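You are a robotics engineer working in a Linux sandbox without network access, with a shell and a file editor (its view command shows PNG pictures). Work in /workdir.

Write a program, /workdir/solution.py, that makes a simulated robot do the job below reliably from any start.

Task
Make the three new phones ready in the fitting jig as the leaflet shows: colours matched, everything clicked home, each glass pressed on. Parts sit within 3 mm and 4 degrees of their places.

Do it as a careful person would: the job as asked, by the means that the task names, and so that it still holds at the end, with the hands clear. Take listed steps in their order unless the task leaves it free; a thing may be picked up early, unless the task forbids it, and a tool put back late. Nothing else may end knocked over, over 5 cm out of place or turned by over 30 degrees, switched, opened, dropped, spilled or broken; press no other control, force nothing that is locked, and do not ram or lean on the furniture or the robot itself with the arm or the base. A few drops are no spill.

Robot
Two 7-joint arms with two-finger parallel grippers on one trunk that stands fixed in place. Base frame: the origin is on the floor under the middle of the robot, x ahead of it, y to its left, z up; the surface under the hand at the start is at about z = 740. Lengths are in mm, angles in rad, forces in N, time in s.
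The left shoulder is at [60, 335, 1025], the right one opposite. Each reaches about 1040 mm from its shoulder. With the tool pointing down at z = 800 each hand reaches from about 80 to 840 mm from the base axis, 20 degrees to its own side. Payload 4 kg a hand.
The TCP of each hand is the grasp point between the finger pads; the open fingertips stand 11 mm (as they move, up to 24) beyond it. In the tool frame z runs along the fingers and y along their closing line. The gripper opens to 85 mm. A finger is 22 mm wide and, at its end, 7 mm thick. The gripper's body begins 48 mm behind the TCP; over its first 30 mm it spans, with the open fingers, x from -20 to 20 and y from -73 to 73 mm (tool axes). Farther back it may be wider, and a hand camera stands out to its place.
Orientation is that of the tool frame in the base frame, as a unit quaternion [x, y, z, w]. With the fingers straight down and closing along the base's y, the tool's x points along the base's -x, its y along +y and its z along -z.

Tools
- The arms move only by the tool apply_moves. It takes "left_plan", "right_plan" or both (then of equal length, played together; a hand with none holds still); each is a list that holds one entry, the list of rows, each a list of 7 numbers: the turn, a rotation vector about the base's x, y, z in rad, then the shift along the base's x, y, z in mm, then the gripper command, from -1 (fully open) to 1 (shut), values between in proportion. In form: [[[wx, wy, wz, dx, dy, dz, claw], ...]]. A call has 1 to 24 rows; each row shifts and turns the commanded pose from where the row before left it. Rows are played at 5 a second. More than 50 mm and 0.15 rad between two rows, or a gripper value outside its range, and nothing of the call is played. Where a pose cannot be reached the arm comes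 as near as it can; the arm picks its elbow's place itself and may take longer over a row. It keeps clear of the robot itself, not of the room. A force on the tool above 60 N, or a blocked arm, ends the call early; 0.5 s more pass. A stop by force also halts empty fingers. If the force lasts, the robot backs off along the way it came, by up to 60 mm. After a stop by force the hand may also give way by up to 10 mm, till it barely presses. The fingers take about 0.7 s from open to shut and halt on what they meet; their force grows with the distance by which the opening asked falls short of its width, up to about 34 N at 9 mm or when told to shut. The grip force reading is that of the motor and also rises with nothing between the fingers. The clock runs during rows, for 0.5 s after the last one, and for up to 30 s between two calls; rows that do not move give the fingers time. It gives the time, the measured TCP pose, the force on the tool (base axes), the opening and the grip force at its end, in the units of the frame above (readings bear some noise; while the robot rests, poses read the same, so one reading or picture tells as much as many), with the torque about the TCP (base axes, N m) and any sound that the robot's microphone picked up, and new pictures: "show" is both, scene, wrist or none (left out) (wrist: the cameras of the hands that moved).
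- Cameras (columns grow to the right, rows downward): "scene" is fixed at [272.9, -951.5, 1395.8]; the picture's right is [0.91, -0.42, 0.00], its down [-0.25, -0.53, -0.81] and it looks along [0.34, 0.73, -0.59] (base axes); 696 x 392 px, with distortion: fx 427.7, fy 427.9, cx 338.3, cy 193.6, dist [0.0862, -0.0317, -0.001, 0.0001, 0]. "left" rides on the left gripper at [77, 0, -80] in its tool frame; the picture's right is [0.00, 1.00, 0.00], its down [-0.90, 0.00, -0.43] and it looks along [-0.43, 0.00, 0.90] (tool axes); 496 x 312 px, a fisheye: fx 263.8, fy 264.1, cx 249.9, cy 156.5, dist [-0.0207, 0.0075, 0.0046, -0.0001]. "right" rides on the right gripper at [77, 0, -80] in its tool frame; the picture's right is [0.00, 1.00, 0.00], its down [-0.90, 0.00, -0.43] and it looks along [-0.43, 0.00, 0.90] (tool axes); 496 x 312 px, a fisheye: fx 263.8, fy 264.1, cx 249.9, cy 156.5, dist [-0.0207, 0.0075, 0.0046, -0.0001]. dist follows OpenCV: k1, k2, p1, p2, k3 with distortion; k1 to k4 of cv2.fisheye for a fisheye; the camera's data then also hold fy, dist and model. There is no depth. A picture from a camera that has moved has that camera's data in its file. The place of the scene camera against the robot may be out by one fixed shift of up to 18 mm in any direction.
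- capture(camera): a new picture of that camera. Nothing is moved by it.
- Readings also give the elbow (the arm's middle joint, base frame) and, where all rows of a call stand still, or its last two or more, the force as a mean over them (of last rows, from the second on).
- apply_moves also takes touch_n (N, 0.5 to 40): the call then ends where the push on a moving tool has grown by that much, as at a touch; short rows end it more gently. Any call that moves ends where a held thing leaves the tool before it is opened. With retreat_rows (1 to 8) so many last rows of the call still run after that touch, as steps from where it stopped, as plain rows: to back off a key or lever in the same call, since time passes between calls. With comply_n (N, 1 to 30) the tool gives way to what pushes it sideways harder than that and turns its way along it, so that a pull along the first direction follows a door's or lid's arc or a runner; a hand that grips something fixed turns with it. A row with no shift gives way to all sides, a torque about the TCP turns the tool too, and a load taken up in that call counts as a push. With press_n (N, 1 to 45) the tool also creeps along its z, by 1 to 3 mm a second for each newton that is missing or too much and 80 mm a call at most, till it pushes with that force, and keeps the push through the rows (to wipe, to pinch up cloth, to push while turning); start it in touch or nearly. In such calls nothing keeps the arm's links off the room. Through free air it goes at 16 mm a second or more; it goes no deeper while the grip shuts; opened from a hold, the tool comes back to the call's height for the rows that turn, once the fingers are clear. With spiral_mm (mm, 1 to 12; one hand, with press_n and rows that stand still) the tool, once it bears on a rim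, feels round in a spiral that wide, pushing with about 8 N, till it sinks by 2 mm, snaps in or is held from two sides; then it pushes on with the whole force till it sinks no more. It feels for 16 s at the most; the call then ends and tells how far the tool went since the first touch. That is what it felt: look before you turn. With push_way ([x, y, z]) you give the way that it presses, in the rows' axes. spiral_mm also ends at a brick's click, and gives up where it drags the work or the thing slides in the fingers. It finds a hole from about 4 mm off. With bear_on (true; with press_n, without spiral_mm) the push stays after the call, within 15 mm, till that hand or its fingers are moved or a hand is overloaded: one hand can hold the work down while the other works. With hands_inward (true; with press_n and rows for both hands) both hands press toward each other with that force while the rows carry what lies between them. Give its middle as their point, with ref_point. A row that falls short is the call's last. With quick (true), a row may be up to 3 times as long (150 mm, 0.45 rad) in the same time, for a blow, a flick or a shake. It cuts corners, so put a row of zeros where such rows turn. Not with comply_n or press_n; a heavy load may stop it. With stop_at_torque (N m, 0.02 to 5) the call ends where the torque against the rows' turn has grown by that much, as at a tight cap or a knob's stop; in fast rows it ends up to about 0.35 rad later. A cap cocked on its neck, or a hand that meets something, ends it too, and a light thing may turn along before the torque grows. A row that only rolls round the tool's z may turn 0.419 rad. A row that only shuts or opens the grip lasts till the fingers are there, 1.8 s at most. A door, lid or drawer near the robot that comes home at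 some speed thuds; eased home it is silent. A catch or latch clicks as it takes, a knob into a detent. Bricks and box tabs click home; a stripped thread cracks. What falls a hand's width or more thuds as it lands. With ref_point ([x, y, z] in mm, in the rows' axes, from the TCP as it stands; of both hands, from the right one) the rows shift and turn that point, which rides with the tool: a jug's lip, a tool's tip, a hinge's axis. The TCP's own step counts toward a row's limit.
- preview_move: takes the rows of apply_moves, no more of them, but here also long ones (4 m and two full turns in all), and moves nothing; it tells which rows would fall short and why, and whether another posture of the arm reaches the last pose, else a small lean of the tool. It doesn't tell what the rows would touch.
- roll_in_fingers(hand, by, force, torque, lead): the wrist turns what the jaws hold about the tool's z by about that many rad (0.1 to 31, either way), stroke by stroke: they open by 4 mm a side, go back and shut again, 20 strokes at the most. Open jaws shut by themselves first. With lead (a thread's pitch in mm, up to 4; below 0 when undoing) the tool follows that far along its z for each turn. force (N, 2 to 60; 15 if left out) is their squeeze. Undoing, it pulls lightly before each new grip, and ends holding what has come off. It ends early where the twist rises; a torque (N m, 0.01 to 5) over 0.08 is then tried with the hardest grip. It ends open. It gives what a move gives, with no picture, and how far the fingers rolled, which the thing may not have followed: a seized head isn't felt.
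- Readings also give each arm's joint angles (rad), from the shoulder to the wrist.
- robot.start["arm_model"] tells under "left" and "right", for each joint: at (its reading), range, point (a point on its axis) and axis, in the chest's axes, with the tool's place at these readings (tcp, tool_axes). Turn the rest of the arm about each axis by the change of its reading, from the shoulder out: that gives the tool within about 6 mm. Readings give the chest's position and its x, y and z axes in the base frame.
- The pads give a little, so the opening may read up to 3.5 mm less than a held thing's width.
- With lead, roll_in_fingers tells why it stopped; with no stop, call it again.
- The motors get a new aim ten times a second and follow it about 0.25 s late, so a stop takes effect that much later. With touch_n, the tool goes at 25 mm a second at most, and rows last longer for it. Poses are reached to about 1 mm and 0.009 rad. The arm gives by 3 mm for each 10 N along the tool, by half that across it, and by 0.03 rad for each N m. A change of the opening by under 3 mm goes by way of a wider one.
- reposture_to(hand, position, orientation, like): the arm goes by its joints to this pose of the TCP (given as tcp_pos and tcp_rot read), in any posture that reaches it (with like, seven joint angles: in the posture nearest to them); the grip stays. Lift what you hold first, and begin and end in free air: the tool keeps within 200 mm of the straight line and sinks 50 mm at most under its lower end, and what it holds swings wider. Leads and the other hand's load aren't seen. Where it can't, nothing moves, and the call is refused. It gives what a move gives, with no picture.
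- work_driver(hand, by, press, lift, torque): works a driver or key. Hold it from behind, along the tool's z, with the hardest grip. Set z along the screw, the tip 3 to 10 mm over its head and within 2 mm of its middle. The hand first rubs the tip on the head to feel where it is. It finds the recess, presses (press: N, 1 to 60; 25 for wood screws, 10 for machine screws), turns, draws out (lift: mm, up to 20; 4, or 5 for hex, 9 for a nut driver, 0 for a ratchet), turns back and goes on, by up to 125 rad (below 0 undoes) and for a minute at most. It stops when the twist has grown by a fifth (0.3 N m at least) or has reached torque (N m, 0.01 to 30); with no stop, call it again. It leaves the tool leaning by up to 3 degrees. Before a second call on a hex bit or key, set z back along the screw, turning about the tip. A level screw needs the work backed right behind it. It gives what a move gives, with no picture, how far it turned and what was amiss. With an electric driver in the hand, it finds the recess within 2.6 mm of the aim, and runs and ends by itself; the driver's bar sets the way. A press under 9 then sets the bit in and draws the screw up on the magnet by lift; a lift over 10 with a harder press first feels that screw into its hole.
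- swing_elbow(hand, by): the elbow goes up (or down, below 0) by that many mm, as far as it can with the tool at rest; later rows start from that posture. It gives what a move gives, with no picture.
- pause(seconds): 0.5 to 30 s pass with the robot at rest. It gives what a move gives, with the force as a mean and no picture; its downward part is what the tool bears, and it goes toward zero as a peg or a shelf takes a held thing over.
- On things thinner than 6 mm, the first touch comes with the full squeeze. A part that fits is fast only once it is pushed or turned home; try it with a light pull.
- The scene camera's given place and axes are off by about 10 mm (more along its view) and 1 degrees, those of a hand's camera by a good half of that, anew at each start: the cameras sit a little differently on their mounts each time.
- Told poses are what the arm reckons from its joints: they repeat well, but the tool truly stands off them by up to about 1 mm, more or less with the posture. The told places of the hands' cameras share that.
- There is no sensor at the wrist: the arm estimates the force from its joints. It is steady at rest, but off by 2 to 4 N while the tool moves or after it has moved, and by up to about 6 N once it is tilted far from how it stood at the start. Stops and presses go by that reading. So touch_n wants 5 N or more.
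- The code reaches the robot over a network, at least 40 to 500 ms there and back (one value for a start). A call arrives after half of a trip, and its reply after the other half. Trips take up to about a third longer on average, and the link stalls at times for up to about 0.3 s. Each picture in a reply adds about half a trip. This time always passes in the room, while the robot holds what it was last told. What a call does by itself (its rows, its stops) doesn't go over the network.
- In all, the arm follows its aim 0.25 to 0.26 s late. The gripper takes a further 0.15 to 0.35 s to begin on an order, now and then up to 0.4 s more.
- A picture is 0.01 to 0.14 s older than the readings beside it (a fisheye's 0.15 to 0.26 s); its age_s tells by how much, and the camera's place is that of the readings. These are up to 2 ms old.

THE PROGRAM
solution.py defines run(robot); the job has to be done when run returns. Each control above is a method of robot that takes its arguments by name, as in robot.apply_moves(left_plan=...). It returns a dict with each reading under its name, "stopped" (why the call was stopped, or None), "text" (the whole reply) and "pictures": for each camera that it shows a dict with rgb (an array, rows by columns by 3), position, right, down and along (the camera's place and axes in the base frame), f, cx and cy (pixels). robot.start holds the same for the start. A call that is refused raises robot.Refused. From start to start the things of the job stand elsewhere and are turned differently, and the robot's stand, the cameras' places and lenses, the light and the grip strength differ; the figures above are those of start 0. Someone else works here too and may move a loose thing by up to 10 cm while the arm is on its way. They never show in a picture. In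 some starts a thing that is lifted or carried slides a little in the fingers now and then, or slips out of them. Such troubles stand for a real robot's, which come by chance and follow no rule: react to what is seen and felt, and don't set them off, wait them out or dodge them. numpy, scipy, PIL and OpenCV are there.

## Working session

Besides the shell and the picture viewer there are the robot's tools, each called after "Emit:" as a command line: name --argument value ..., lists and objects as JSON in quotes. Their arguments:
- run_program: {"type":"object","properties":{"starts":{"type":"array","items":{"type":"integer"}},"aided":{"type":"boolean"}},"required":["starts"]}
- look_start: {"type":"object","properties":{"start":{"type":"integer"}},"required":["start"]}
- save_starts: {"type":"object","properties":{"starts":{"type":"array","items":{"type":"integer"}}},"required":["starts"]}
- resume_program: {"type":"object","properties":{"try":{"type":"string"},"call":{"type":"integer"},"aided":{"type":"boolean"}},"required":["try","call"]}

Start 0 reads:
time: 0.0
left_tcp_pos: [505.1, 201.3, 1005.5]
left_tcp_rot: [-0.001, 1.0, 0.0, 0.0]
left_wrist_force: [0.0, 0.0, 0.0]
left_torque: [0.0, 0.0, 0.0]
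left_gripper_width: 85.2
left_grasp_force: 0.0
left_joint angles: [-0.072, 0.459, -0.541, 1.47, 0.239, 1.281, 2.648]
left_elbow: [242.0, 349.0, 1404.0]
right_tcp_pos: [517.7, -164.7, 994.5]
right_tcp_rot: [-0.001, 1.0, 0.0, 0.0]
right_wrist_force: [0.0, 0.0, 0.0]
right_torque: [0.0, 0.0, 0.0]
right_gripper_width: 85.2
right_grasp_force: 0.1
right_joint angles: [-0.113, 0.583, -0.782, 1.403, 0.412, 1.323, 2.456]
right_elbow: [285.0, -363.1, 1379.1]
chest position: [0.0, 0.0, 1024.8]
chest axes: [[1.0, 0.0004, 0.0], [-0.0004, 1.0, 0.0], [0.0, 0.0, 1.0]]
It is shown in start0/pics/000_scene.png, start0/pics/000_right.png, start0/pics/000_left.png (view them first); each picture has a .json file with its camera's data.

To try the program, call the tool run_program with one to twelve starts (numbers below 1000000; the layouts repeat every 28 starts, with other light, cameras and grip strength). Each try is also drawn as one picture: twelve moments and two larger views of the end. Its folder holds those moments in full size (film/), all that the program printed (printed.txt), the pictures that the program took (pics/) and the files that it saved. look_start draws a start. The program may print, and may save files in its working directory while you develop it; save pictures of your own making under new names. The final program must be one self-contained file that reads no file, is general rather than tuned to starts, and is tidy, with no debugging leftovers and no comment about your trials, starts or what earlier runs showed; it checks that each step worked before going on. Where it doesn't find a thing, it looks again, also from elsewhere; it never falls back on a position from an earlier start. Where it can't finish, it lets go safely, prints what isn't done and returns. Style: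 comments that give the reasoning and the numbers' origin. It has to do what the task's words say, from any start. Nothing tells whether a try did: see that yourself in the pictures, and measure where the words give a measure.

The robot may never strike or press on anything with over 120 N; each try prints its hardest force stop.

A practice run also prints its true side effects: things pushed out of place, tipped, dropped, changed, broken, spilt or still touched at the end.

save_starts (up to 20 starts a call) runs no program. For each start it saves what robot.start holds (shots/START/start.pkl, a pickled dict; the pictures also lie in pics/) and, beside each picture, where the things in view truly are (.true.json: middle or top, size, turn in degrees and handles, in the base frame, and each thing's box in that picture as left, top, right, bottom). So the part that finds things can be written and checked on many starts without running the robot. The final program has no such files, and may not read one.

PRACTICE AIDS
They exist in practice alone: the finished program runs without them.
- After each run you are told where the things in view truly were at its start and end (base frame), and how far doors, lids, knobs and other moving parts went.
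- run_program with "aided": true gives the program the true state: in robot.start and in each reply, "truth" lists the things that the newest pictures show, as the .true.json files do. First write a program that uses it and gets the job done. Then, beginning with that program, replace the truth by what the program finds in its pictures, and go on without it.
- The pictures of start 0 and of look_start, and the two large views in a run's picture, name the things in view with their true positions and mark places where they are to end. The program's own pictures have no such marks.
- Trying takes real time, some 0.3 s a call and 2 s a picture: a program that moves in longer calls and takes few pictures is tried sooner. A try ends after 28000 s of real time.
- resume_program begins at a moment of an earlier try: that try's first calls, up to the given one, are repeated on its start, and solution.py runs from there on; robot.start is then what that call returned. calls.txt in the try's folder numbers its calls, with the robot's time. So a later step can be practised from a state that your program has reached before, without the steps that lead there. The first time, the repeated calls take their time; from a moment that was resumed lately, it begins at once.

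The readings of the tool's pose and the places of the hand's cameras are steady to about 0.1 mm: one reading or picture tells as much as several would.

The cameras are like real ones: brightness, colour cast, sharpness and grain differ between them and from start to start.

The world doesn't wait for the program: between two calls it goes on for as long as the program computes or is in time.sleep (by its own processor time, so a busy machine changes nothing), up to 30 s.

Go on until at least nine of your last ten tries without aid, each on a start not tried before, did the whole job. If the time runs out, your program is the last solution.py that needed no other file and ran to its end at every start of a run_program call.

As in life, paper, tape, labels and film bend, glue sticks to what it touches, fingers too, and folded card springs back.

```bash
cd /workdir; ls -laR . | head -50; cat start0/pics/*.json; nproc; free -g; python3 -c "import cv2, scipy, numpy; print(cv2.__version__, scipy.__version__, numpy.__version__)"
```

```text
.:
total 16
drwxr-xr-x  4 agent agent 4096 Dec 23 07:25 .
drwxr-xr-x 22 root  root  4096 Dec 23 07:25 ..
drwxr-xr-x  2 agent agent 4096 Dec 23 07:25 pics
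drwxr-xr-x  3 agent agent 4096 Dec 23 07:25 start0

./pics:
total 8
drwxr-xr-x 2 agent agent 4096 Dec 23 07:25 .
drwxr-xr-x 4 agent agent 4096 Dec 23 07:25 ..

./start0:
total 12
drwxr-xr-x 3 agent agent 4096 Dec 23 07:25 .
drwxr-xr-x 4 agent agent 4096 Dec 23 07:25 ..
drwxr-xr-x 2 agent agent 4096 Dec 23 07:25 pics

./start0/pics:
total 888
drwxr-xr-x 2 agent agent   4096 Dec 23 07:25 .
drwxr-xr-x 3 agent agent   4096 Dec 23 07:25 ..
-rw-r--r-- 1 agent agent    269 Jan  1  1970 000_left.json
-rw-r--r-- 1 agent agent 237053 Jan  1  1970 000_left.png
-rw-r--r-- 1 agent agent    269 Jan  1  1970 000_right.json
-rw-r--r-- 1 agent agent 245544 Jan  1  1970 000_right.png
-rw-r--r-- 1 agent agent    272 Jan  1  1970 000_scene.json
-rw-r--r-- 1 agent agent 402286 Jan  1  1970 000_scene.png
{"position": [428.5, 200.5, 1085.4], "right": [-0.0009, 1.0, -0.0003], "down": [0.9031, 0.001, 0.4295], "along": [0.4295, 0.0001, -0.9031], "f": 263.8, "cx": 249.9, "cy": 156.5, "fy": 264.1, "dist": [-0.0207, 0.0075, 0.0046, -0.0001], "model": "fisheye", "age_s": 0.18}{"position": [440.9, -165.2, 1073.1], "right": [-0.0009, 1.0, -0.0004], "down": [0.9031, 0.0011, 0.4294], "along": [0.4294, 0.0, -0.9031], "f": 263.8, "cx": 249.9, "cy": 156.5, "fy": 264.1, "dist": [-0.0207, 0.0075, 0.0046, -0.0001], "model": "fisheye", "age_s": 0.228}{"position": [272.9, -951.5, 1395.8], "right": [0.9059, -0.4234, 0.0], "down": [-0.2495, -0.5337, -0.808], "along": [0.3421, 0.732, -0.5891], "f": 427.7, "cx": 338.3, "cy": 193.6, "fy": 427.9, "dist": [0.0862, -0.0317, -0.001, 0.0001, 0], "model": "radial", "age_s": 0.04}2
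               total        used        free      shared  buff/cache   available
Mem:               3           0           3           0           0           3
Swap:              0           0           0
4.12.0 1.16.1 2.3.5
```

View /workdir/start0/pics/000_scene.png

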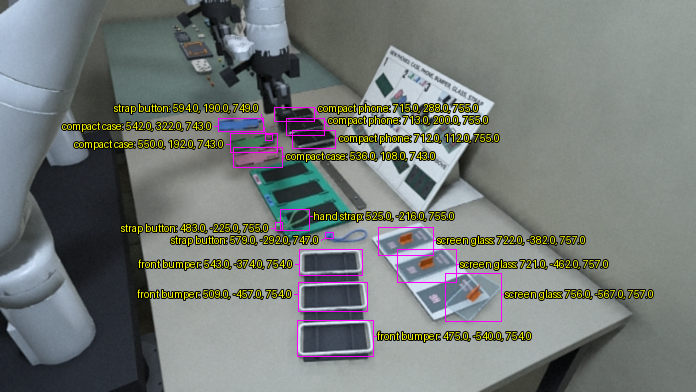

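View /workdir/start0/pics/000_right.png

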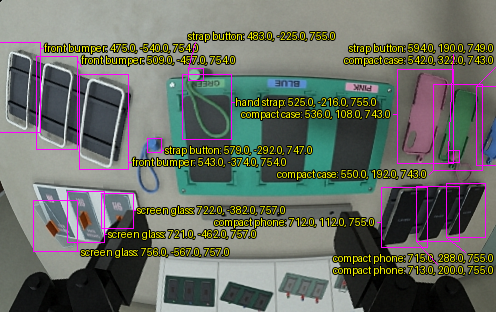

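View /workdir/start0/pics/000_left.png

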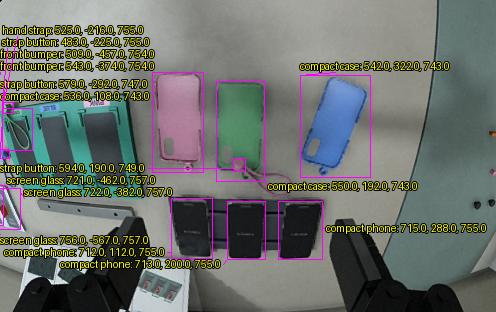

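Emit:
save_starts --starts '[0,1,2,3,4,5,6,7,8,9,10,11,12,13,14,15,16,17,18,19]'

```text
shots/0: start.pkl, pics/000_scene.true.json, pics/000_right.true.json, pics/000_left.true.json
shots/1: start.pkl, pics/000_scene.true.json, pics/000_right.true.json, pics/000_left.true.json
shots/2: start.pkl, pics/000_scene.true.json, pics/000_right.true.json, pics/000_left.true.json
shots/3: start.pkl, pics/000_scene.true.json, pics/000_right.true.json, pics/000_left.true.json
shots/4: start.pkl, pics/000_scene.true.json, pics/000_right.true.json, pics/000_left.true.json
shots/5: start.pkl, pics/000_scene.true.json, pics/000_right.true.json, pics/000_left.true.json
shots/6: start.pkl, pics/000_scene.true.json, pics/000_right.true.json, pics/000_left.true.json
shots/7: start.pkl, pics/000_scene.true.json, pics/000_right.true.json, pics/000_left.true.json
shots/8: start.pkl, pics/000_scene.true.json, pics/000_right.true.json, pics/000_left.true.json
shots/9: start.pkl, pics/000_scene.true.json, pics/000_right.true.json, pics/000_left.true.json
shots/10: start.pkl, pics/000_scene.true.json, pics/000_right.true.json, pics/000_left.true.json
shots/11: start.pkl, pics/000_scene.true.json, pics/000_right.true.json, pics/000_left.true.json
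shots/12: start.pkl, pics/000_scene.true.json, pics/000_right.true.json, pics/000_left.true.json
shots/13: start.pkl, pics/000_scene.true.json, pics/000_right.true.json, pics/000_left.true.json
shots/14: start.pkl, pics/000_scene.true.json, pics/000_right.true.json, pics/000_left.true.json
shots/15: start.pkl, pics/000_scene.true.json, pics/000_right.true.json, pics/000_left.true.json
shots/16: start.pkl, pics/000_scene.true.json, pics/000_right.true.json, pics/000_left.true.json
shots/17: start.pkl, pics/000_scene.true.json, pics/000_right.true.json, pics/000_left.true.json
shots/18: start.pkl, pics/000_scene.true.json, pics/000_right.true.json, pics/000_left.true.json
shots/19: start.pkl, pics/000_scene.true.json, pics/000_right.true.json, pics/000_left.true.json
```

Emit:
look_start --start 1

```text
time: 0.0
left_tcp_pos: [484.6, 310.5, 999.7]
left_tcp_rot: [-0.001, 1.0, 0.0, 0.001]
left_wrist_force: [0.0, 0.0, 0.0]
left_torque: [0.0, 0.0, 0.0]
left_gripper_width: 85.2
left_grasp_force: 0.0
left_joint angles: [-0.675, 0.567, -1.152, 1.6, 0.531, 1.323, 2.59]
left_elbow: [227.1, 476.0, 1383.0]
right_tcp_pos: [503.6, -204.0, 1005.6]
right_tcp_rot: [-0.001, 1.0, 0.0, 0.001]
right_wrist_force: [0.0, 0.0, 0.0]
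right_torque: [0.0, 0.0, 0.0]
right_gripper_width: 85.2
right_grasp_force: 0.2
right_joint angles: [-0.276, 0.548, -0.902, 1.471, 0.435, 1.332, 2.485]
right_elbow: [265.0, -395.9, 1387.1]
chest position: [-0.1, -0.1, 1024.9]
chest axes: [[1.0, 0.0004, 0.0], [-0.0004, 1.0, 0.0], [0.0, 0.0, 1.0]]
pictures: runs/002_start1/pics/000_scene.png, runs/002_start1/pics/000_right.png, runs/002_start1/pics/000_left.png
```

```bash
cd /workdir; ls . shots shots/0 shots/0/pics runs; cat shots/0/pics/000_scene.true.json; python3 -c "
import pickle
d=pickle.load(open('shots/0/start.pkl','rb'))
for k,v in d.items():
    if k=='pictures':
        for c,p in v.items(): print(c,{a:(b.shape if hasattr(b,'shape') else b) for a,b in p.items()})
    else: print(k,v)
"
```

```text
.:
pics
runs
shots
start0

runs:
002_start1

shots:
0
1
10
11
12
13
14
15
16
17
18
19
2
3
4
5
6
7
8
9

shots/0:
pics
start.pkl

shots/0/pics:
000_left.json
000_left.png
000_left.true.json
000_right.json
000_right.png
000_right.true.json
000_scene.json
000_scene.png
000_scene.true.json
{"time_s": 0.0, "things": [{"name": "compact case", "centre": [536.0, 108.0, 743.0], "size": [62.0, 142.0, 7.0], "yaw": -93.0, "tilt": 0, "foot_top_z": [740.0, 747.0], "box": [233, 147, 282, 167]}, {"name": "screen glass", "centre": [722.0, -382.0, 757.0], "size": [52.0, 117.0, 19.0], "yaw": -91.0, "tilt": 0, "foot_top_z": [748.0, 767.0], "box": [378, 227, 433, 255]}, {"name": "compact case", "centre": [542.0, 322.0, 743.0], "size": [62.0, 142.0, 7.0], "yaw": -106.0, "tilt": 0, "foot_top_z": [740.0, 747.0], "box": [218, 118, 263, 131]}, {"name": "screen glass", "centre": [721.0, -462.0, 757.0], "size": [52.0, 117.0, 19.0], "yaw": -91.0, "tilt": 0, "foot_top_z": [748.0, 767.0], "box": [397, 249, 456, 282]}, {"name": "compact case", "centre":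 [550.0, 192.0, 743.0], "size": [62.0, 142.0, 7.0], "yaw": -92.0, "tilt": 0, "foot_top_z": [740.0, 747.0], "box": [230, 133, 277, 152]}, {"name": "screen glass", "centre": [756.0, -567.0, 757.0], "size": [52.0, 117.0, 19.0], "yaw": -71.0, "tilt": 0, "foot_top_z": [748.0, 767.0], "box": [445, 273, 501, 321]}, {"name": "compact phone", "centre": [715.0, 288.0, 755.0], "size": [57.0, 122.0, 8.0], "yaw": -91.0, "tilt": 0, "foot_top_z": [751.0, 759.0], "box": [274, 107, 314, 121]}, {"name": "front bumper", "centre": [543.0, -374.0, 754.0], "size": [62.0, 127.0, 5.0], "yaw": -112.0, "tilt": 0, "foot_top_z": [751.0, 756.0], "box": [299, 249, 362, 275]}, {"name": "strap button", "centre": [594.0, 190.0, 749.0], "size": [14.0, 14.0, 20.0], "yaw": -43.0, "tilt": 53, "foot_top_z": [736.0, 762.0], "box": [265, 134, 272, 140]}, {"name": "compact phone", "centre": [713.0, 200.0, 755.0], "size": [57.0, 122.0, 8.0], "yaw": -91.0, "tilt": 0, "foot_top_z": [751.0, 759.0], "box": [286, 118, 324, 135]}, {"name": "front bumper", "centre": [509.0, -457.0, 754.0], "size": [62.0, 127.0, 5.0], "yaw": -112.0, "tilt": 0, "foot_top_z": [751.0, 756.0], "box": [298, 282, 367, 311]}, {"name": "strap button", "centre": [579.0, -292.0, 747.0], "size": [14.0, 14.0, 20.0], "yaw": 164.0, "tilt": 53, "foot_top_z": [735.0, 760.0], "box": [325, 232, 333, 238]}, {"name": "compact phone", "centre": [712.0, 112.0, 755.0], "size": [57.0, 122.0, 8.0], "yaw": -91.0, "tilt": 0, "foot_top_z": [751.0, 759.0], "box": [292, 130, 335, 148]}, {"name": "front bumper", "centre": [475.0, -540.0, 754.0], "size": [62.0, 127.0, 5.0], "yaw": -112.0, "tilt": 0, "foot_top_z": [751.0, 756.0], "box": [297, 320, 373, 356]}, {"name": "strap button", "centre": [483.0, -225.0, 755.0], "size": [14.0, 14.0, 20.0], "yaw": -146.0, "tilt": 9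, "foot_top_z": [744.0, 767.0], "box": [275, 222, 282, 230]}, {"name": "hand strap", "centre": [525.0, -216.0, 755.0], "corners": [[484.0, -232.0, 757.0], [491.0, -238.0, 757.0], [562.0, -208.0, 754.0], [551.0, -187.0, 754.0]], "top_z": 758.0, "box": [280, 209, 309, 230]}]}stopped None
text time: 0.0
left_tcp_pos: [505.1, 201.3, 1005.5]
left_tcp_rot: [-0.001, 1.0, 0.0, 0.0]
left_wrist_force: [0.0, 0.0, 0.0]
left_torque: [0.0, 0.0, 0.0]
left_gripper_width: 85.2
left_grasp_force: 0.0
left_joint angles: [-0.072, 0.459, -0.541, 1.47, 0.239, 1.281, 2.648]
left_elbow: [242.0, 349.0, 1404.0]
right_tcp_pos: [517.7, -164.7, 994.5]
right_tcp_rot: [-0.001, 1.0, 0.0, 0.0]
right_wrist_force: [0.0, 0.0, 0.0]
right_torque: [0.0, 0.0, 0.0]
right_gripper_width: 85.2
right_grasp_force: 0.1
right_joint angles: [-0.113, 0.583, -0.782, 1.403, 0.412, 1.323, 2.456]
right_elbow: [285.0, -363.1, 1379.1]
chest position: [0.0, 0.0, 1024.8]
chest axes: [[1.0, 0.0004, 0.0], [-0.0004, 1.0, 0.0], [0.0, 0.0, 1.0]]
time 0.0
left_tcp_pos [505.1, 201.3, 1005.5]
left_tcp_rot [-0.001, 1.0, 0.0, 0.0]
left_wrist_force [0.0, 0.0, 0.0]
left_torque [0.0, 0.0, 0.0]
left_gripper_width 85.2
left_grasp_force 0.0
left_joint angles [-0.072, 0.459, -0.541, 1.47, 0.239, 1.281, 2.648]
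left_elbow [242.0, 349.0, 1404.0]
right_tcp_pos [517.7, -164.7, 994.5]
right_tcp_rot [-0.001, 1.0, 0.0, 0.0]
right_wrist_force [0.0, 0.0, 0.0]
right_torque [0.0, 0.0, 0.0]
right_gripper_width 85.2
right_grasp_force 0.1
right_joint angles [-0.113, 0.583, -0.782, 1.403, 0.412, 1.323, 2.456]
right_elbow [285.0, -363.1, 1379.1]
chest position [0.0, 0.0, 1024.8]
chest axes [[1.0, 0.0004, 0.0], [-0.0004, 1.0, 0.0], [0.0, 0.0, 1.0]]
scene {'position': (3,), 'right': (3,), 'down': (3,), 'along': (3,), 'f': 427.7, 'cx': 338.3, 'cy': 193.6, 'fy': 427.9, 'dist': (5,), 'model': 'radial', 'age_s': 0.04, 'rgb': (392, 696, 3)}
right {'position': (3,), 'right': (3,), 'down': (3,), 'along': (3,), 'f': 263.8, 'cx': 249.9, 'cy': 156.5, 'fy': 264.1, 'dist': (4,), 'model': 'fisheye', 'age_s': 0.228, 'rgb': (312, 496, 3)}
left {'position': (3,), 'right': (3,), 'down': (3,), 'along': (3,), 'f': 263.8, 'cx': 249.9, 'cy': 156.5, 'fy': 264.1, 'dist': (4,), 'model': 'fisheye', 'age_s': 0.18, 'rgb': (312, 496, 3)}
arm_model {'left': {'at': [-0.07103, 0.4585, -0.54018, 1.46869, 0.23998, 1.28055, 2.64836], 'range': [[-3.05433, 3.05433], [-2.19911, 2.19911], [-3.05433, 3.05433], [0.03491, 2.53073], [-3.05433, 3.05433], [-2.04204, 2.04204], [-3.05433, 3.05433]], 'point': [[60.0, 330.0, -128.4], [59.6, 335.4, 0.0], [152.1, 348.3, 188.7], [242.4, 349.3, 378.8], [415.8, 249.2, 320.5], [505.2, 201.1, 290.2], [505.1, 201.0, 122.8]], 'axis': [[0.0, 0.0, -1.0], [-0.071, 0.9975, 0.0], [0.4415, 0.0314, 0.8967], [0.3991, 0.8882, -0.2277], [0.8444, -0.4528, -0.2862], [0.4726, 0.8813, 0.0001], [0.0001, 0.0, -1.0]], 'slides': [False, False, False, False, False, False, False], 'tcp': [505.2, 201.0, -19.3], 'tool_axes': [[-1.0, -0.001, -0.0001], [-0.001, 1.0, 0.0], [0.0001, 0.0, -1.0]]}, 'right': {'at': [-0.11327, 0.58224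, -0.78173, 1.40377, 0.4112, 1.32244, 2.45655], 'range': [[-3.05433, 3.05433], [-2.19911, 2.19911], [-3.05433, 3.05433], [0.03491, 2.53073], [-3.05433, 3.05433], [-2.04204, 2.04204], [-3.05433, 3.05433]], 'point': [[60.0, -330.0, -128.4], [59.4, -335.3, 0.0], [173.6, -354.8, 175.7], [285.3, -362.9, 353.9], [438.5, -230.1, 305.1], [517.8, -164.9, 279.1], [517.7, -164.8, 111.6]], 'axis': [[0.0, 0.0, 1.0], [0.1131, 0.9936, 0.0], [-0.5463, 0.0622, -0.8353], [-0.5044, 0.7717, 0.3874], [-0.7502, -0.6138, 0.2459], [-0.6333, 0.7739, -0.0001], [0.0001, 0.0001, 1.0]], 'slides': [False, False, False, False, False, False, False], 'tcp': [517.7, -164.8, -30.4], 'tool_axes': [[-1.0, -0.0007, 0.0001], [-0.0007, 1.0, -0.0001], [-0.0001, -0.0001, -1.0]]}}
```

View /workdir/runs/002_start1/pics/000_scene.png

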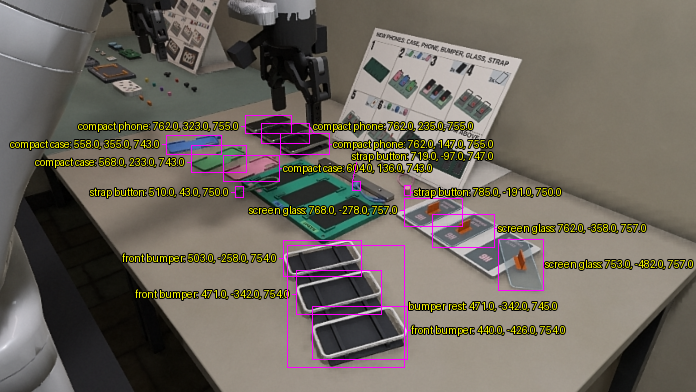

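```bash
cd /workdir; mkdir -p v; cat > mont.py <<'E'
import sys, cv2, numpy as np
def mont(files, out, cols=2, scale=1.0):
    ims=[cv2.imread(f) for f in files]
    ims=[cv2.resize(i,None,fx=scale,fy=scale,interpolation=cv2.INTER_CUBIC) for i in ims]
    h=max(i.shape[0] for i in ims); w=max(i.shape[1] for i in ims)
    rows=(len(ims)+cols-1)//cols
    M=np.zeros((rows*h,cols*w,3),np.uint8)
    for k,i in enumerate(ims):
        M[k//cols*h:k//cols*h+i.shape[0],k%cols*w:k%cols*w+i.shape[1]]=i
    cv2.imwrite(out,M)
if __name__=='__main__':
    mont(sys.argv[4:],sys.argv[1],int(sys.argv[2]),float(sys.argv[3]))
E
python3 mont.py v/a.png 3 1 shots/{0,1,2,3,4,5,6,7,8}/pics/000_scene.png
python3 - <<'E'
import json,glob
for s in range(20):
    seen={}
    for c in ['scene','left','right']:
        for t in json.load(open(f'shots/{s}/pics/000_{c}.true.json'))['things']:
            seen[(t['name'],tuple(t['centre']))]=t
    if s<3:
        for k in sorted(seen): print(s,{a:b for a,b in seen[k].items() if a!='box'})
    else:
        print(s, sorted(set(k[0] for k in seen)))
E
```

```text
0 {'name': 'compact case', 'centre': [536.0, 108.0, 743.0], 'size': [62.0, 142.0, 7.0], 'yaw': -93.0, 'tilt': 0, 'foot_top_z': [740.0, 747.0]}
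0 {'name': 'compact case', 'centre': [542.0, 322.0, 743.0], 'size': [62.0, 142.0, 7.0], 'yaw': -106.0, 'tilt': 0, 'foot_top_z': [740.0, 747.0]}
0 {'name': 'compact case', 'centre': [550.0, 192.0, 743.0], 'size': [62.0, 142.0, 7.0], 'yaw': -92.0, 'tilt': 0, 'foot_top_z': [740.0, 747.0]}
0 {'name': 'compact phone', 'centre': [712.0, 112.0, 755.0], 'size': [57.0, 122.0, 8.0], 'yaw': -91.0, 'tilt': 0, 'foot_top_z': [751.0, 759.0]}
0 {'name': 'compact phone', 'centre': [713.0, 200.0, 755.0], 'size': [57.0, 122.0, 8.0], 'yaw': -91.0, 'tilt': 0, 'foot_top_z': [751.0, 759.0]}
0 {'name': 'compact phone', 'centre': [715.0, 288.0, 755.0], 'size': [57.0, 122.0, 8.0], 'yaw': -91.0, 'tilt': 0, 'foot_top_z': [751.0, 759.0]}
0 {'name': 'front bumper', 'centre': [475.0, -540.0, 754.0], 'size': [62.0, 127.0, 5.0], 'yaw': -112.0, 'tilt': 0, 'foot_top_z': [751.0, 756.0]}
0 {'name': 'front bumper', 'centre': [509.0, -457.0, 754.0], 'size': [62.0, 127.0, 5.0], 'yaw': -112.0, 'tilt': 0, 'foot_top_z': [751.0, 756.0]}
0 {'name': 'front bumper', 'centre': [543.0, -374.0, 754.0], 'size': [62.0, 127.0, 5.0], 'yaw': -112.0, 'tilt': 0, 'foot_top_z': [751.0, 756.0]}
0 {'name': 'hand strap', 'centre': [525.0, -216.0, 755.0], 'corners': [[484.0, -232.0, 757.0], [491.0, -238.0, 757.0], [562.0, -208.0, 754.0], [551.0, -187.0, 754.0]], 'top_z': 758.0}
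0 {'name': 'screen glass', 'centre': [721.0, -462.0, 757.0], 'size': [52.0, 117.0, 19.0], 'yaw': -91.0, 'tilt': 0, 'foot_top_z': [748.0, 767.0]}
0 {'name': 'screen glass', 'centre': [722.0, -382.0, 757.0], 'size': [52.0, 117.0, 19.0], 'yaw': -91.0, 'tilt': 0, 'foot_top_z': [748.0, 767.0]}
0 {'name': 'screen glass', 'centre': [756.0, -567.0, 757.0], 'size': [52.0, 117.0, 19.0], 'yaw': -71.0, 'tilt': 0, 'foot_top_z': [748.0, 767.0]}
0 {'name': 'strap button', 'centre': [483.0, -225.0, 755.0], 'size': [14.0, 14.0, 20.0], 'yaw': -146.0, 'tilt': 9, 'foot_top_z': [744.0, 767.0]}
0 {'name': 'strap button', 'centre': [579.0, -292.0, 747.0], 'size': [14.0, 14.0, 20.0], 'yaw': 164.0, 'tilt': 53, 'foot_top_z': [735.0, 760.0]}
0 {'name': 'strap button', 'centre': [594.0, 190.0, 749.0], 'size': [14.0, 14.0, 20.0], 'yaw': -43.0, 'tilt': 53, 'foot_top_z': [736.0, 762.0]}
1 {'name': 'bumper rest', 'centre': [471.0, -342.0, 745.0], 'size': [250.0, 110.0, 11.0], 'yaw': -111.0, 'tilt': 0, 'foot_top_z': [740.0, 751.0]}
1 {'name': 'compact case', 'centre': [558.0, 355.0, 743.0], 'size': [62.0, 142.0, 7.0], 'yaw': -103.0, 'tilt': 0, 'foot_top_z': [740.0, 747.0]}
1 {'name': 'compact case', 'centre': [568.0, 233.0, 743.0], 'size': [62.0, 142.0, 7.0], 'yaw': -81.0, 'tilt': 0, 'foot_top_z': [740.0, 747.0]}
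1 {'name': 'compact case', 'centre': [604.0, 136.0, 743.0], 'size': [62.0, 142.0, 7.0], 'yaw': -86.0, 'tilt': 0, 'foot_top_z': [740.0, 747.0]}
1 {'name': 'compact phone', 'centre': [762.0, 147.0, 755.0], 'size': [57.0, 122.0, 8.0], 'yaw': -90.0, 'tilt': 0, 'foot_top_z': [751.0, 759.0]}
1 {'name': 'compact phone', 'centre': [762.0, 235.0, 755.0], 'size': [57.0, 122.0, 8.0], 'yaw': -90.0, 'tilt': 0, 'foot_top_z': [751.0, 759.0]}
1 {'name': 'compact phone', 'centre': [762.0, 323.0, 755.0], 'size': [57.0, 122.0, 8.0], 'yaw': -90.0, 'tilt': 0, 'foot_top_z': [751.0, 759.0]}
1 {'name': 'front bumper', 'centre': [440.0, -426.0, 754.0], 'size': [62.0, 127.0, 5.0], 'yaw': -111.0, 'tilt': 0, 'foot_top_z': [751.0, 756.0]}
1 {'name': 'front bumper', 'centre': [471.0, -342.0, 754.0], 'size': [62.0, 127.0, 5.0], 'yaw': -111.0, 'tilt': 0, 'foot_top_z': [751.0, 756.0]}
1 {'name': 'front bumper', 'centre': [503.0, -258.0, 754.0], 'size': [62.0, 127.0, 5.0], 'yaw': -111.0, 'tilt': 0, 'foot_top_z': [751.0, 756.0]}
1 {'name': 'screen glass', 'centre': [753.0, -482.0, 757.0], 'size': [52.0, 117.0, 19.0], 'yaw': 136.0, 'tilt': 7, 'foot_top_z': [740.0, 774.0]}
1 {'name': 'screen glass', 'centre': [762.0, -358.0, 757.0], 'size': [52.0, 117.0, 19.0], 'yaw': -94.0, 'tilt': 0, 'foot_top_z': [748.0, 767.0]}
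1 {'name': 'screen glass', 'centre': [768.0, -278.0, 757.0], 'size': [52.0, 117.0, 19.0], 'yaw': -94.0, 'tilt': 0, 'foot_top_z': [748.0, 767.0]}
1 {'name': 'strap button', 'centre': [510.0, 43.0, 750.0], 'size': [14.0, 14.0, 20.0], 'yaw': -129.0, 'tilt': 10, 'foot_top_z': [739.0, 761.0]}
1 {'name': 'strap button', 'centre': [719.0, -97.0, 747.0], 'size': [14.0, 14.0, 20.0], 'yaw': 153.0, 'tilt': 53, 'foot_top_z': [735.0, 760.0]}
1 {'name': 'strap button', 'centre': [785.0, -191.0, 750.0], 'size': [14.0, 14.0, 20.0], 'yaw': -46.0, 'tilt': 7, 'foot_top_z': [739.0, 761.0]}
2 {'name': 'compact case', 'centre': [522.0, 295.0, 743.0], 'size': [62.0, 142.0, 7.0], 'yaw': -86.0, 'tilt': 0, 'foot_top_z': [740.0, 747.0]}
2 {'name': 'compact case', 'centre': [549.0, 406.0, 743.0], 'size': [62.0, 142.0, 7.0], 'yaw': -73.0, 'tilt': 0, 'foot_top_z': [740.0, 747.0]}
2 {'name': 'compact case', 'centre': [554.0, 193.0, 743.0], 'size': [62.0, 142.0, 7.0], 'yaw': -88.0, 'tilt': 0, 'foot_top_z': [740.0, 747.0]}
2 {'name': 'compact phone', 'centre': [712.0, 197.0, 755.0], 'size': [57.0, 122.0, 8.0], 'yaw': -90.0, 'tilt': 0, 'foot_top_z': [751.0, 759.0]}
2 {'name': 'compact phone', 'centre': [712.0, 285.0, 755.0], 'size': [57.0, 122.0, 8.0], 'yaw': -90.0, 'tilt': 0, 'foot_top_z': [751.0, 759.0]}
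2 {'name': 'compact phone', 'centre': [712.0, 373.0, 755.0], 'size': [57.0, 122.0, 8.0], 'yaw': -90.0, 'tilt': 0, 'foot_top_z': [751.0, 759.0]}
2 {'name': 'front bumper', 'centre': [564.0, -412.0, 754.0], 'size': [62.0, 127.0, 5.0], 'yaw': -90.0, 'tilt': 0, 'foot_top_z': [751.0, 756.0]}
2 {'name': 'front bumper', 'centre': [564.0, -322.0, 754.0], 'size': [62.0, 127.0, 5.0], 'yaw': -90.0, 'tilt': 0, 'foot_top_z': [751.0, 756.0]}
2 {'name': 'front bumper', 'centre': [564.0, -232.0, 754.0], 'size': [62.0, 127.0, 5.0], 'yaw': -90.0, 'tilt': 0, 'foot_top_z': [751.0, 756.0]}
2 {'name': 'hand strap', 'centre': [716.0, -104.0, 748.0], 'corners': [[672.0, -123.0, 752.0], [676.0, -127.0, 752.0], [755.0, -97.0, 742.0], [741.0, -78.0, 742.0]], 'top_z': 753.0}
2 {'name': 'screen glass', 'centre': [608.0, -522.0, 749.0], 'size': [52.0, 117.0, 19.0], 'yaw': -71.0, 'tilt': 0, 'foot_top_z': [740.0, 759.0]}
2 {'name': 'screen glass', 'centre': [710.0, -250.0, 757.0], 'size': [52.0, 117.0, 19.0], 'yaw': -88.0, 'tilt': 0, 'foot_top_z': [748.0, 767.0]}
2 {'name': 'screen glass', 'centre': [767.0, -465.0, 755.0], 'size': [52.0, 117.0, 19.0], 'yaw': 137.0, 'tilt': 6, 'foot_top_z': [740.0, 771.0]}
2 {'name': 'strap button', 'centre': [454.0, 113.0, 750.0], 'size': [14.0, 14.0, 20.0], 'yaw': 71.0, 'tilt': 1, 'foot_top_z': [740.0, 760.0]}
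2 {'name': 'strap button', 'centre': [667.0, 127.0, 750.0], 'size': [14.0, 14.0, 20.0], 'yaw': 37.0, 'tilt': 12, 'foot_top_z': [739.0, 762.0]}
2 {'name': 'strap button', 'centre': [670.0, -128.0, 750.0], 'size': [14.0, 14.0, 20.0], 'yaw': -49.0, 'tilt': 6, 'foot_top_z': [739.0, 761.0]}
3 ['compact case', 'compact phone', 'front bumper', 'hand strap', 'screen glass', 'strap button']
4 ['compact case', 'compact phone', 'front bumper', 'hand strap', 'screen glass', 'strap button']
5 ['compact case', 'compact phone', 'front bumper', 'hand strap', 'screen glass', 'strap button']
6 ['compact case', 'compact phone', 'front bumper', 'hand strap', 'screen glass', 'strap button']
7 ['compact case', 'compact phone', 'front bumper', 'hand strap', 'screen glass', 'strap button']
8 ['compact case', 'compact phone', 'front bumper', 'phone rest', 'screen glass', 'strap button']
9 ['compact case', 'compact phone', 'front bumper', 'hand strap', 'screen glass', 'strap button']
10 ['compact case', 'compact phone', 'front bumper', 'hand strap', 'screen glass', 'strap button']
11 ['compact case', 'compact phone', 'front bumper', 'hand strap', 'screen glass', 'strap button']
12 ['compact case', 'compact phone', 'front bumper', 'hand strap', 'screen glass', 'strap button']
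13 ['compact case', 'compact phone', 'front bumper', 'hand strap', 'screen glass', 'strap button']
14 ['compact case', 'compact phone', 'front bumper', 'phone rest', 'screen glass', 'strap button']
15 ['compact case', 'compact phone', 'front bumper', 'hand strap', 'screen glass', 'strap button']
16 ['compact case', 'compact phone', 'front bumper', 'hand strap', 'screen glass', 'strap button']
17 ['compact case', 'compact phone', 'front bumper', 'hand strap', 'screen glass', 'strap button']
18 ['bumper rest', 'compact case', 'compact phone', 'front bumper', 'screen glass', 'strap button', 'strap holder']
19 ['compact case', 'compact phone', 'front bumper', 'hand strap', 'screen glass', 'strap button']
```

View /workdir/v/a.png

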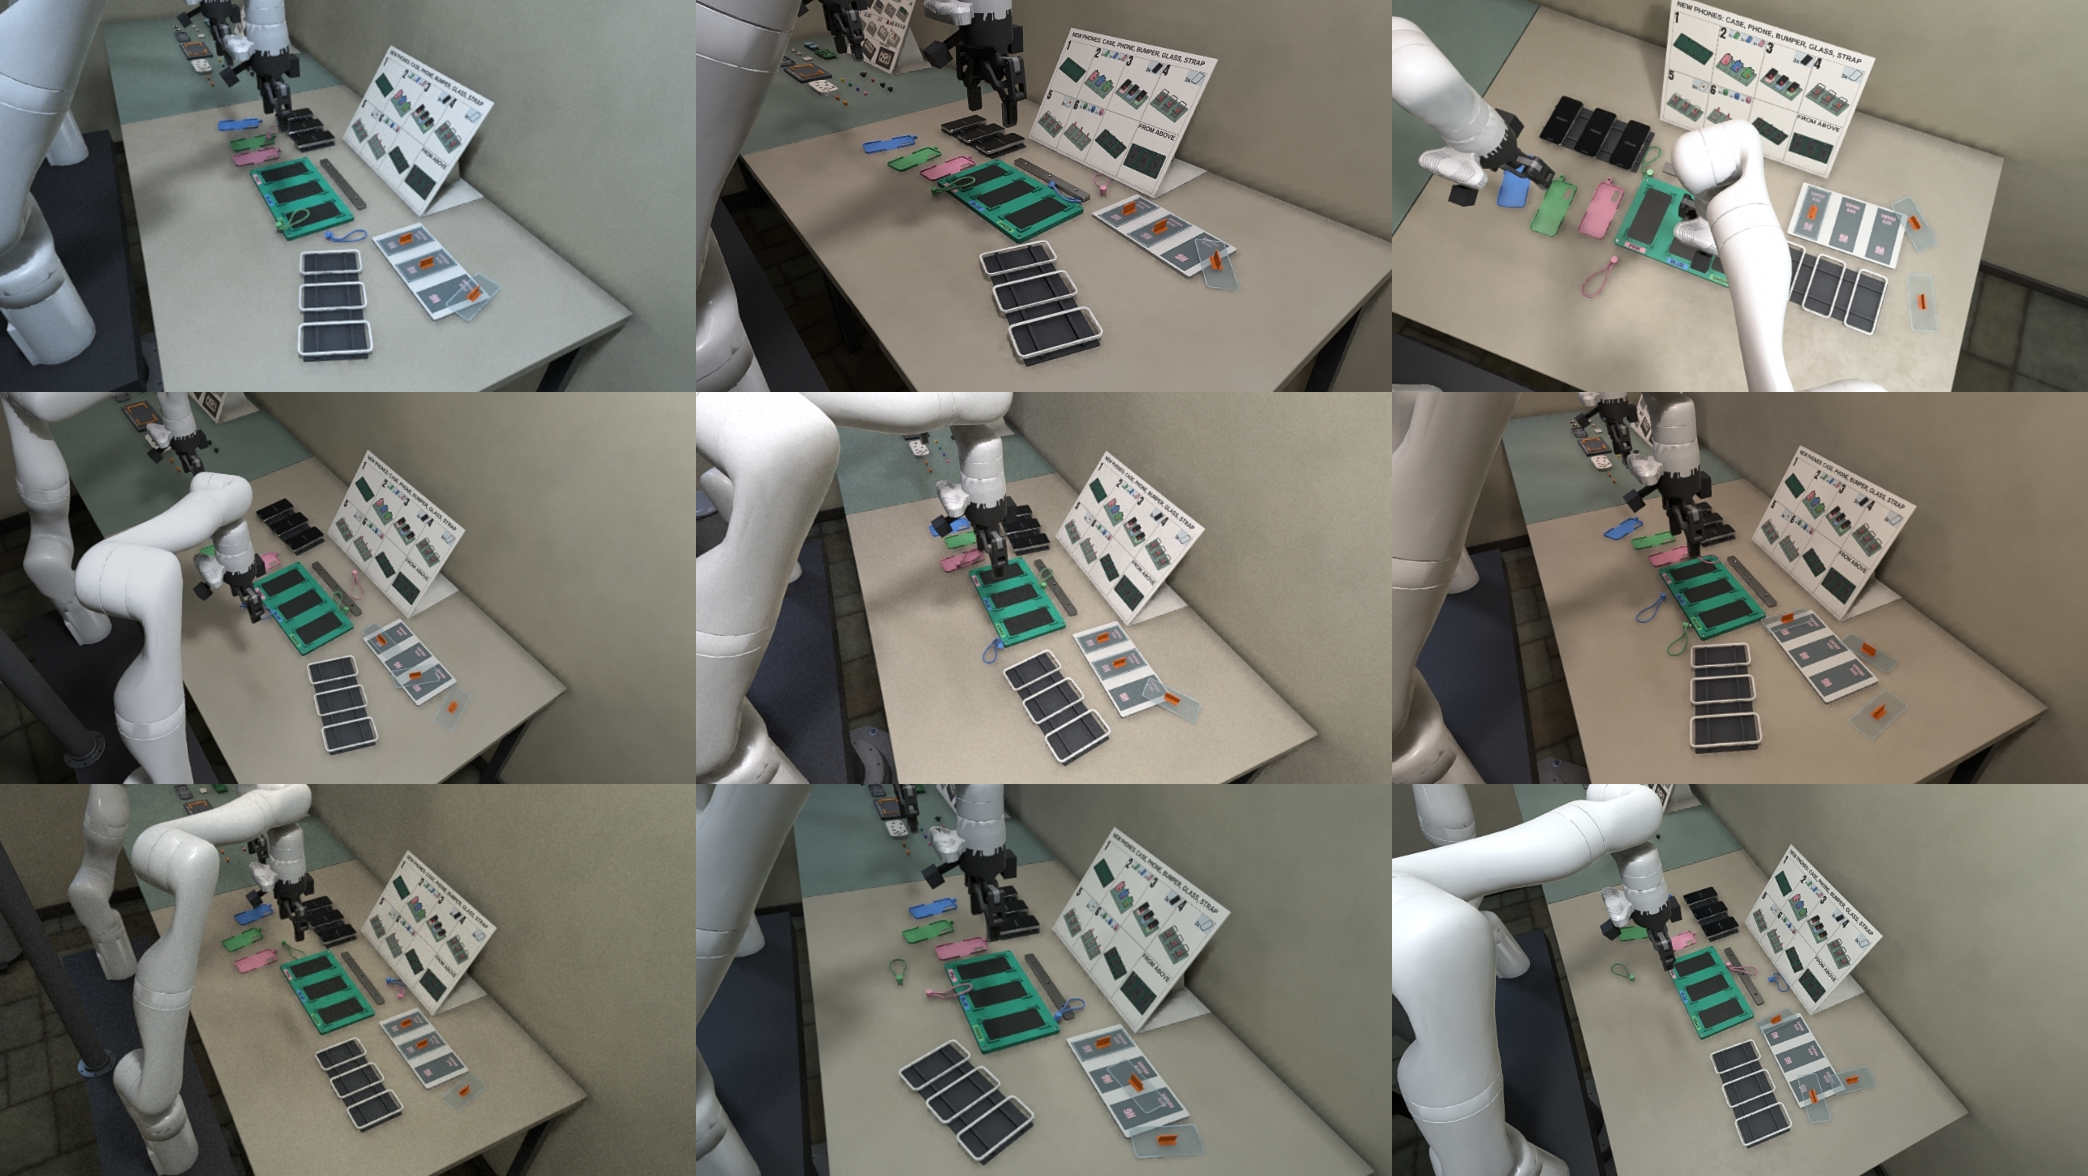

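```bash
cd /workdir; cat > lib0.py <<'E'
import numpy as np, cv2, pickle
from scipy.spatial.transform import Rotation as Rot
DOWN = np.diag([-1.0, 1.0, -1.0])
def Rz(a): return Rot.from_rotvec([0,0,a]).as_matrix()
def Ry(a): return Rot.from_rotvec([0,a,0]).as_matrix()
def Rx(a): return Rot.from_rotvec([a,0,0]).as_matrix()
def down(yaw=0.0): return Rz(yaw)@DOWN
class Bot:
    def __init__(s, robot):
        s.r=robot; s.last=robot.start; s.claw={'left':-1.0,'right':-1.0}; s.n=0
    def pos(s,h): return np.array(s.last[h+'_tcp_pos'],float)
    def rot(s,h): return Rot.from_quat(s.last[h+'_tcp_rot']).as_matrix()
    def force(s,h): return np.array(s.last[h+'_wrist_force'],float)
    def rows(s,h,rows,**kw):
        s.last=s.r.apply_moves(**{h+'_plan':[[list(map(float,r)) for r in rows]]},**kw)
        if s.last['stopped']: print('STOP',s.last['stopped'])
        return s.last
    def go(s,h,p,R=None,step=45,claw=None,hold=0,**kw):
        if claw is not None: s.claw[h]=claw
        d=np.array(p,float)-s.pos(h)
        w=np.zeros(3) if R is None else Rot.from_matrix(R@s.rot(h).T).as_rotvec()
        n=int(max(1,np.ceil(np.linalg.norm(d)/step),np.ceil(np.linalg.norm(w)/0.14)))
        rows=[[*(w/n),*(d/n),s.claw[h]]]*n+[[0,0,0,0,0,0,s.claw[h]]]*hold
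        for i in range(0,len(rows),24):
            s.rows(h,rows[i:i+24],**kw)
            if s.last['stopped']: break
        return s.last
    def grip(s,h,c):
        s.claw[h]=c
        return s.rows(h,[[0,0,0,0,0,0,c]])
    def width(s,h,w): return s.grip(h,1-2*w/85.)
    def shot(s,cam,name=None):
        r=s.r.capture(camera=cam)
        p=r['pictures'][cam]
        if name:
            cv2.imwrite(name+'.png',p['rgb'][:,:,::-1])
            pickle.dump({'pic':p,'truth':r.get('truth'),'last':{k:v for k,v in s.last.items() if k!='pictures'}},open(name+'.pkl','wb'))
        return p
    def cam_to(s,h,campos,R,**kw):
        return s.go(h,np.array(campos)-R@np.array([77,0,-80.]),R,**kw)
    def look(s,h,target,dist,R,**kw):
        al=R@np.array([-0.43,0,0.903])
        return s.cam_to(h,np.array(target)-dist*al,R,**kw)
    def st(s,h,tag=''):
        l=s.last
        print(tag,'t',l['time'],h,l[h+'_tcp_pos'],'F',l[h+'_wrist_force'],'T',l[h+'_torque'],'w',l[h+'_gripper_width'],'g',l[h+'_grasp_force'],[x for x in l['text'].split('\n') if 'sound' in x.lower() or 'heard' in x.lower()])
E
cat lib0.py > solution.py; cat >> solution.py <<'E'
def run(robot):
    b=Bot(robot)
    print(robot.start.get('truth'))
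    R=Ry(-0.55)@DOWN
    h='right'
    b.go('left',[450,400,1000],down())
    b.cam_to(h,[600,-80,1030],R,hold=2); print(b.last['text']); print(b.last.keys())
    b.shot(h,'leaf0')
    k=1
    for y in (-160,-80,0):
        for z in (1000,930):
            b.cam_to(h,[660 if z>950 else 640,y,z],R,hold=2); b.st(h)
            b.shot(h,'leaf%d'%k); k+=1
E
```

```text
(no output)
```

Emit:
run_program --starts '[0]' --aided true

```text
start 0: the program ran to its end; ended at 20 s after 15 calls; force stops 0; side effects: none; picture: runs/003_start0/film.png
truly, at the start (base frame, mm): compact case middle [536.0, 108.0, 743.0], turned -93.0 degrees; screen glass middle [722.0, -382.0, 757.0], turned -91.0 degrees; compact case middle [542.0, 322.0, 743.0], turned -106.0 degrees; screen glass middle [721.0, -462.0, 757.0], turned -91.0 degrees; compact case middle [550.0, 192.0, 743.0], turned -92.0 degrees; screen glass middle [756.0, -567.0, 757.0], turned -71.0 degrees; compact phone middle [715.0, 288.0, 755.0], turned -91.0 degrees; front bumper middle [543.0, -374.0, 754.0], turned -112.0 degrees; strap button middle [594.0, 190.0, 749.0], turned -43.0 degrees; compact phone middle [713.0, 200.0, 755.0], turned -91.0 degrees; front bumper middle [509.0, -457.0, 754.0], turned -112.0 degrees; strap button middle [579.0, -292.0, 747.0], turned 164.0 degrees; compact phone middle [712.0, 112.0, 755.0], turned -91.0 degrees; front bumper middle [475.0, -540.0, 754.0], turned -112.0 degrees; strap button middle [483.0, -225.0, 755.0], turned -146.0 degrees; hand strap middle [525.0, -216.0, 755.0]
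truly, at the end (base frame, mm): compact case middle [536.0, 108.0, 743.0], turned -93.0 degrees; screen glass middle [722.0, -382.0, 757.0], turned -91.0 degrees; compact case middle [542.0, 322.0, 743.0], turned -106.0 degrees; screen glass middle [721.0, -462.0, 757.0], turned -91.0 degrees; compact case middle [550.0, 192.0, 743.0], turned -92.0 degrees; screen glass middle [756.0, -567.0, 757.0], turned -71.0 degrees; compact phone middle [715.0, 288.0, 755.0], turned -91.0 degrees; front bumper middle [543.0, -374.0, 754.0], turned -112.0 degrees; strap button middle [594.0, 190.0, 749.0], turned -43.0 degrees; compact phone middle [713.0, 200.0, 755.0], turned -91.0 degrees; front bumper middle [509.0, -457.0, 754.0], turned -112.0 degrees; strap button middle [579.0, -292.0, 747.0], turned 164.0 degrees; compact phone middle [712.0, 112.0, 755.0], turned -91.0 degrees; front bumper middle [475.0, -540.0, 754.0], turned -112.0 degrees; strap button middle [483.0, -225.0, 755.0], turned -146.0 degrees; leaflet middle [896.0, -115.0, 873.0], turned -90.0 degrees
, {'name': 'compact phone', 'centre': [712.0, 112.0, 755.0], 'size': [57.0, 122.0, 8.0], 'yaw': -91.0, 'tilt': 0, 'foot_top_z': [751.0, 759.0]}, {'name': 'front bumper', 'centre': [475.0, -540.0, 754.0], 'size': [62.0, 127.0, 5.0], 'yaw': -112.0, 'tilt': 0, 'foot_top_z': [751.0, 756.0]}, {'name': 'strap button', 'centre': [483.0, -225.0, 755.0], 'size': [14.0, 14.0, 20.0], 'yaw': -146.0, 'tilt': 9, 'foot_top_z': [744.0, 767.0]}, {'name': 'hand strap', 'centre': [525.0, -216.0, 755.0], 'corners': [[484.0, -232.0, 757.0], [491.0, -238.0, 757.0], [562.0, -208.0, 754.0], [551.0, -187.0, 754.0]], 'top_z': 758.0}]
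time: 4.2
left_tcp_pos: [450.2, 399.7, 1000.2]
left_tcp_rot: [-0.001, 1.0, 0.0, 0.0]
left_wrist_force: [0.0, -0.1, -0.5]
left_mean force: [-0.03, -0.49, -0.03]
left_torque: [0.13, -0.13, 0.06]
left_gripper_width: 85.2
left_grasp_force: 0.0
left_joint angles: [-0.742, 0.349, -0.759, 1.695, 0.255, 1.201, 3.06]
left_elbow: [158.0, 430.0, 1421.9]
right_tcp_pos: [707.6, -80.0, 1001.7]
right_tcp_rot: [-0.001, 0.962, 0.0, 0.272]
right_wrist_force: [-0.8, -1.2, 1.1]
right_mean force: [0.21, -1.48, 0.9]
right_torque: [0.26, 0.13, -0.18]
right_gripper_width: 85.2
right_grasp_force: 0.0
right_joint angles: [0.178, 0.7, -0.571, 1.246, 0.827, 0.922, 2.194]
right_elbow: [325.9, -289.0, 1349.0]
right joints allow a turn about the tool's z of: [6.283, -1.047]
chest position: [0.0, 0.0, 1024.8]
chest axes: [[1.0, 0.0, 0.0], [0.0, 1.0, 0.0], [0.0, 0.0, 1.0]]
dict_keys(['stopped', 'text', 'time', 'left_tcp_pos', 'left_tcp_rot', 'left_wrist_force', 'left_mean force', 'left_torque', 'left_gripper_width', 'left_grasp_force', 'left_joint angles', 'left_elbow', 'right_tcp_pos', 'right_tcp_rot', 'right_wrist_force', 'right_mean force', 'right_torque', 'right_gripper_width', 'right_grasp_force', 'right_joint angles', 'right_elbow', "right joints allow a turn about the tool's z of", 'chest position', 'chest axes', 'truth', 'pictures'])
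 t 6.8 right [767.6, -160.1, 972.3] F [-0.6, -0.8, 3.0] T [0.05, 0.18, 0.01] w 85.2 g 0.1 []
 t 9.2 right [746.9, -159.8, 902.4] F [1.0, 0.8, 1.6] T [-0.08, 0.29, -0.22] w 85.2 g 0.1 []
 t 11.7 right [767.8, -80.3, 971.6] F [0.4, -1.1, 1.3] T [0.03, 0.33, 0.02] w 85.2 g 0.1 []
 t 14.0 right [748.1, -79.9, 902.2] F [1.4, -1.4, -0.6] T [0.07, 0.3, 0.23] w 85.2 g 0.1 []
 t 16.5 right [766.7, 0.0, 971.9] F [-0.7, -0.5, 2.1] T [0.03, 0.01, -0.07] w 85.2 g 0.1 []
 t 18.8 right [747.4, -0.3, 902.0] F [1.6, -0.9, 2.0] T [0.06, 0.41, 0.09] w 85.2 g 0.1 []
```

```bash
cd /workdir; ls runs/003_start0 runs/003_start0/pics; cat runs/003_start0/calls.txt | cut -c1-200; cat > rot.py <<'E'
import sys,cv2
from mont import mont
out=sys.argv[1]; cols=int(sys.argv[2]); sc=float(sys.argv[3]); fs=[]
for k,f in enumerate(sys.argv[4:]):
    i=cv2.imread(f); i=cv2.rotate(i,cv2.ROTATE_180); cv2.imwrite(f'/tmp/r{k}.png',i); fs.append(f'/tmp/r{k}.png')
mont(fs,out,cols,sc)
E
python3 rot.py v/a.png 2 2 runs/003_start0/leaf{0,1,2,3,4,5}.png
```

```text
runs/003_start0:
calls.txt
film
film.png
leaf0.pkl
leaf0.png
leaf1.pkl
leaf1.png
leaf2.pkl
leaf2.png
leaf3.pkl
leaf3.png
leaf4.pkl
leaf4.png
leaf5.pkl
leaf5.png
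leaf6.pkl
leaf6.png
pics
printed.txt
solution.py

runs/003_start0/pics:
000_left.json
000_left.png
000_right.json
000_right.png
000_scene.json
000_scene.png
003_right.json
003_right.png
006_right.json
006_right.png
008_right.json
008_right.png
010_right.json
010_right.png
013_right.json
013_right.png
015_right.json
015_right.png
018_right.json
018_right.png
1 1.8 s apply_moves
2 4.2 s apply_moves
3 4.5 s capture
4 6.8 s apply_moves
5 7.2 s capture
6 9.2 s apply_moves
7 9.6 s capture
8 11.7 s apply_moves
9 12.1 s capture
10 14.0 s apply_moves
11 14.4 s capture
12 16.5 s apply_moves
13 16.9 s capture
14 18.8 s apply_moves
15 19.2 s capture
```

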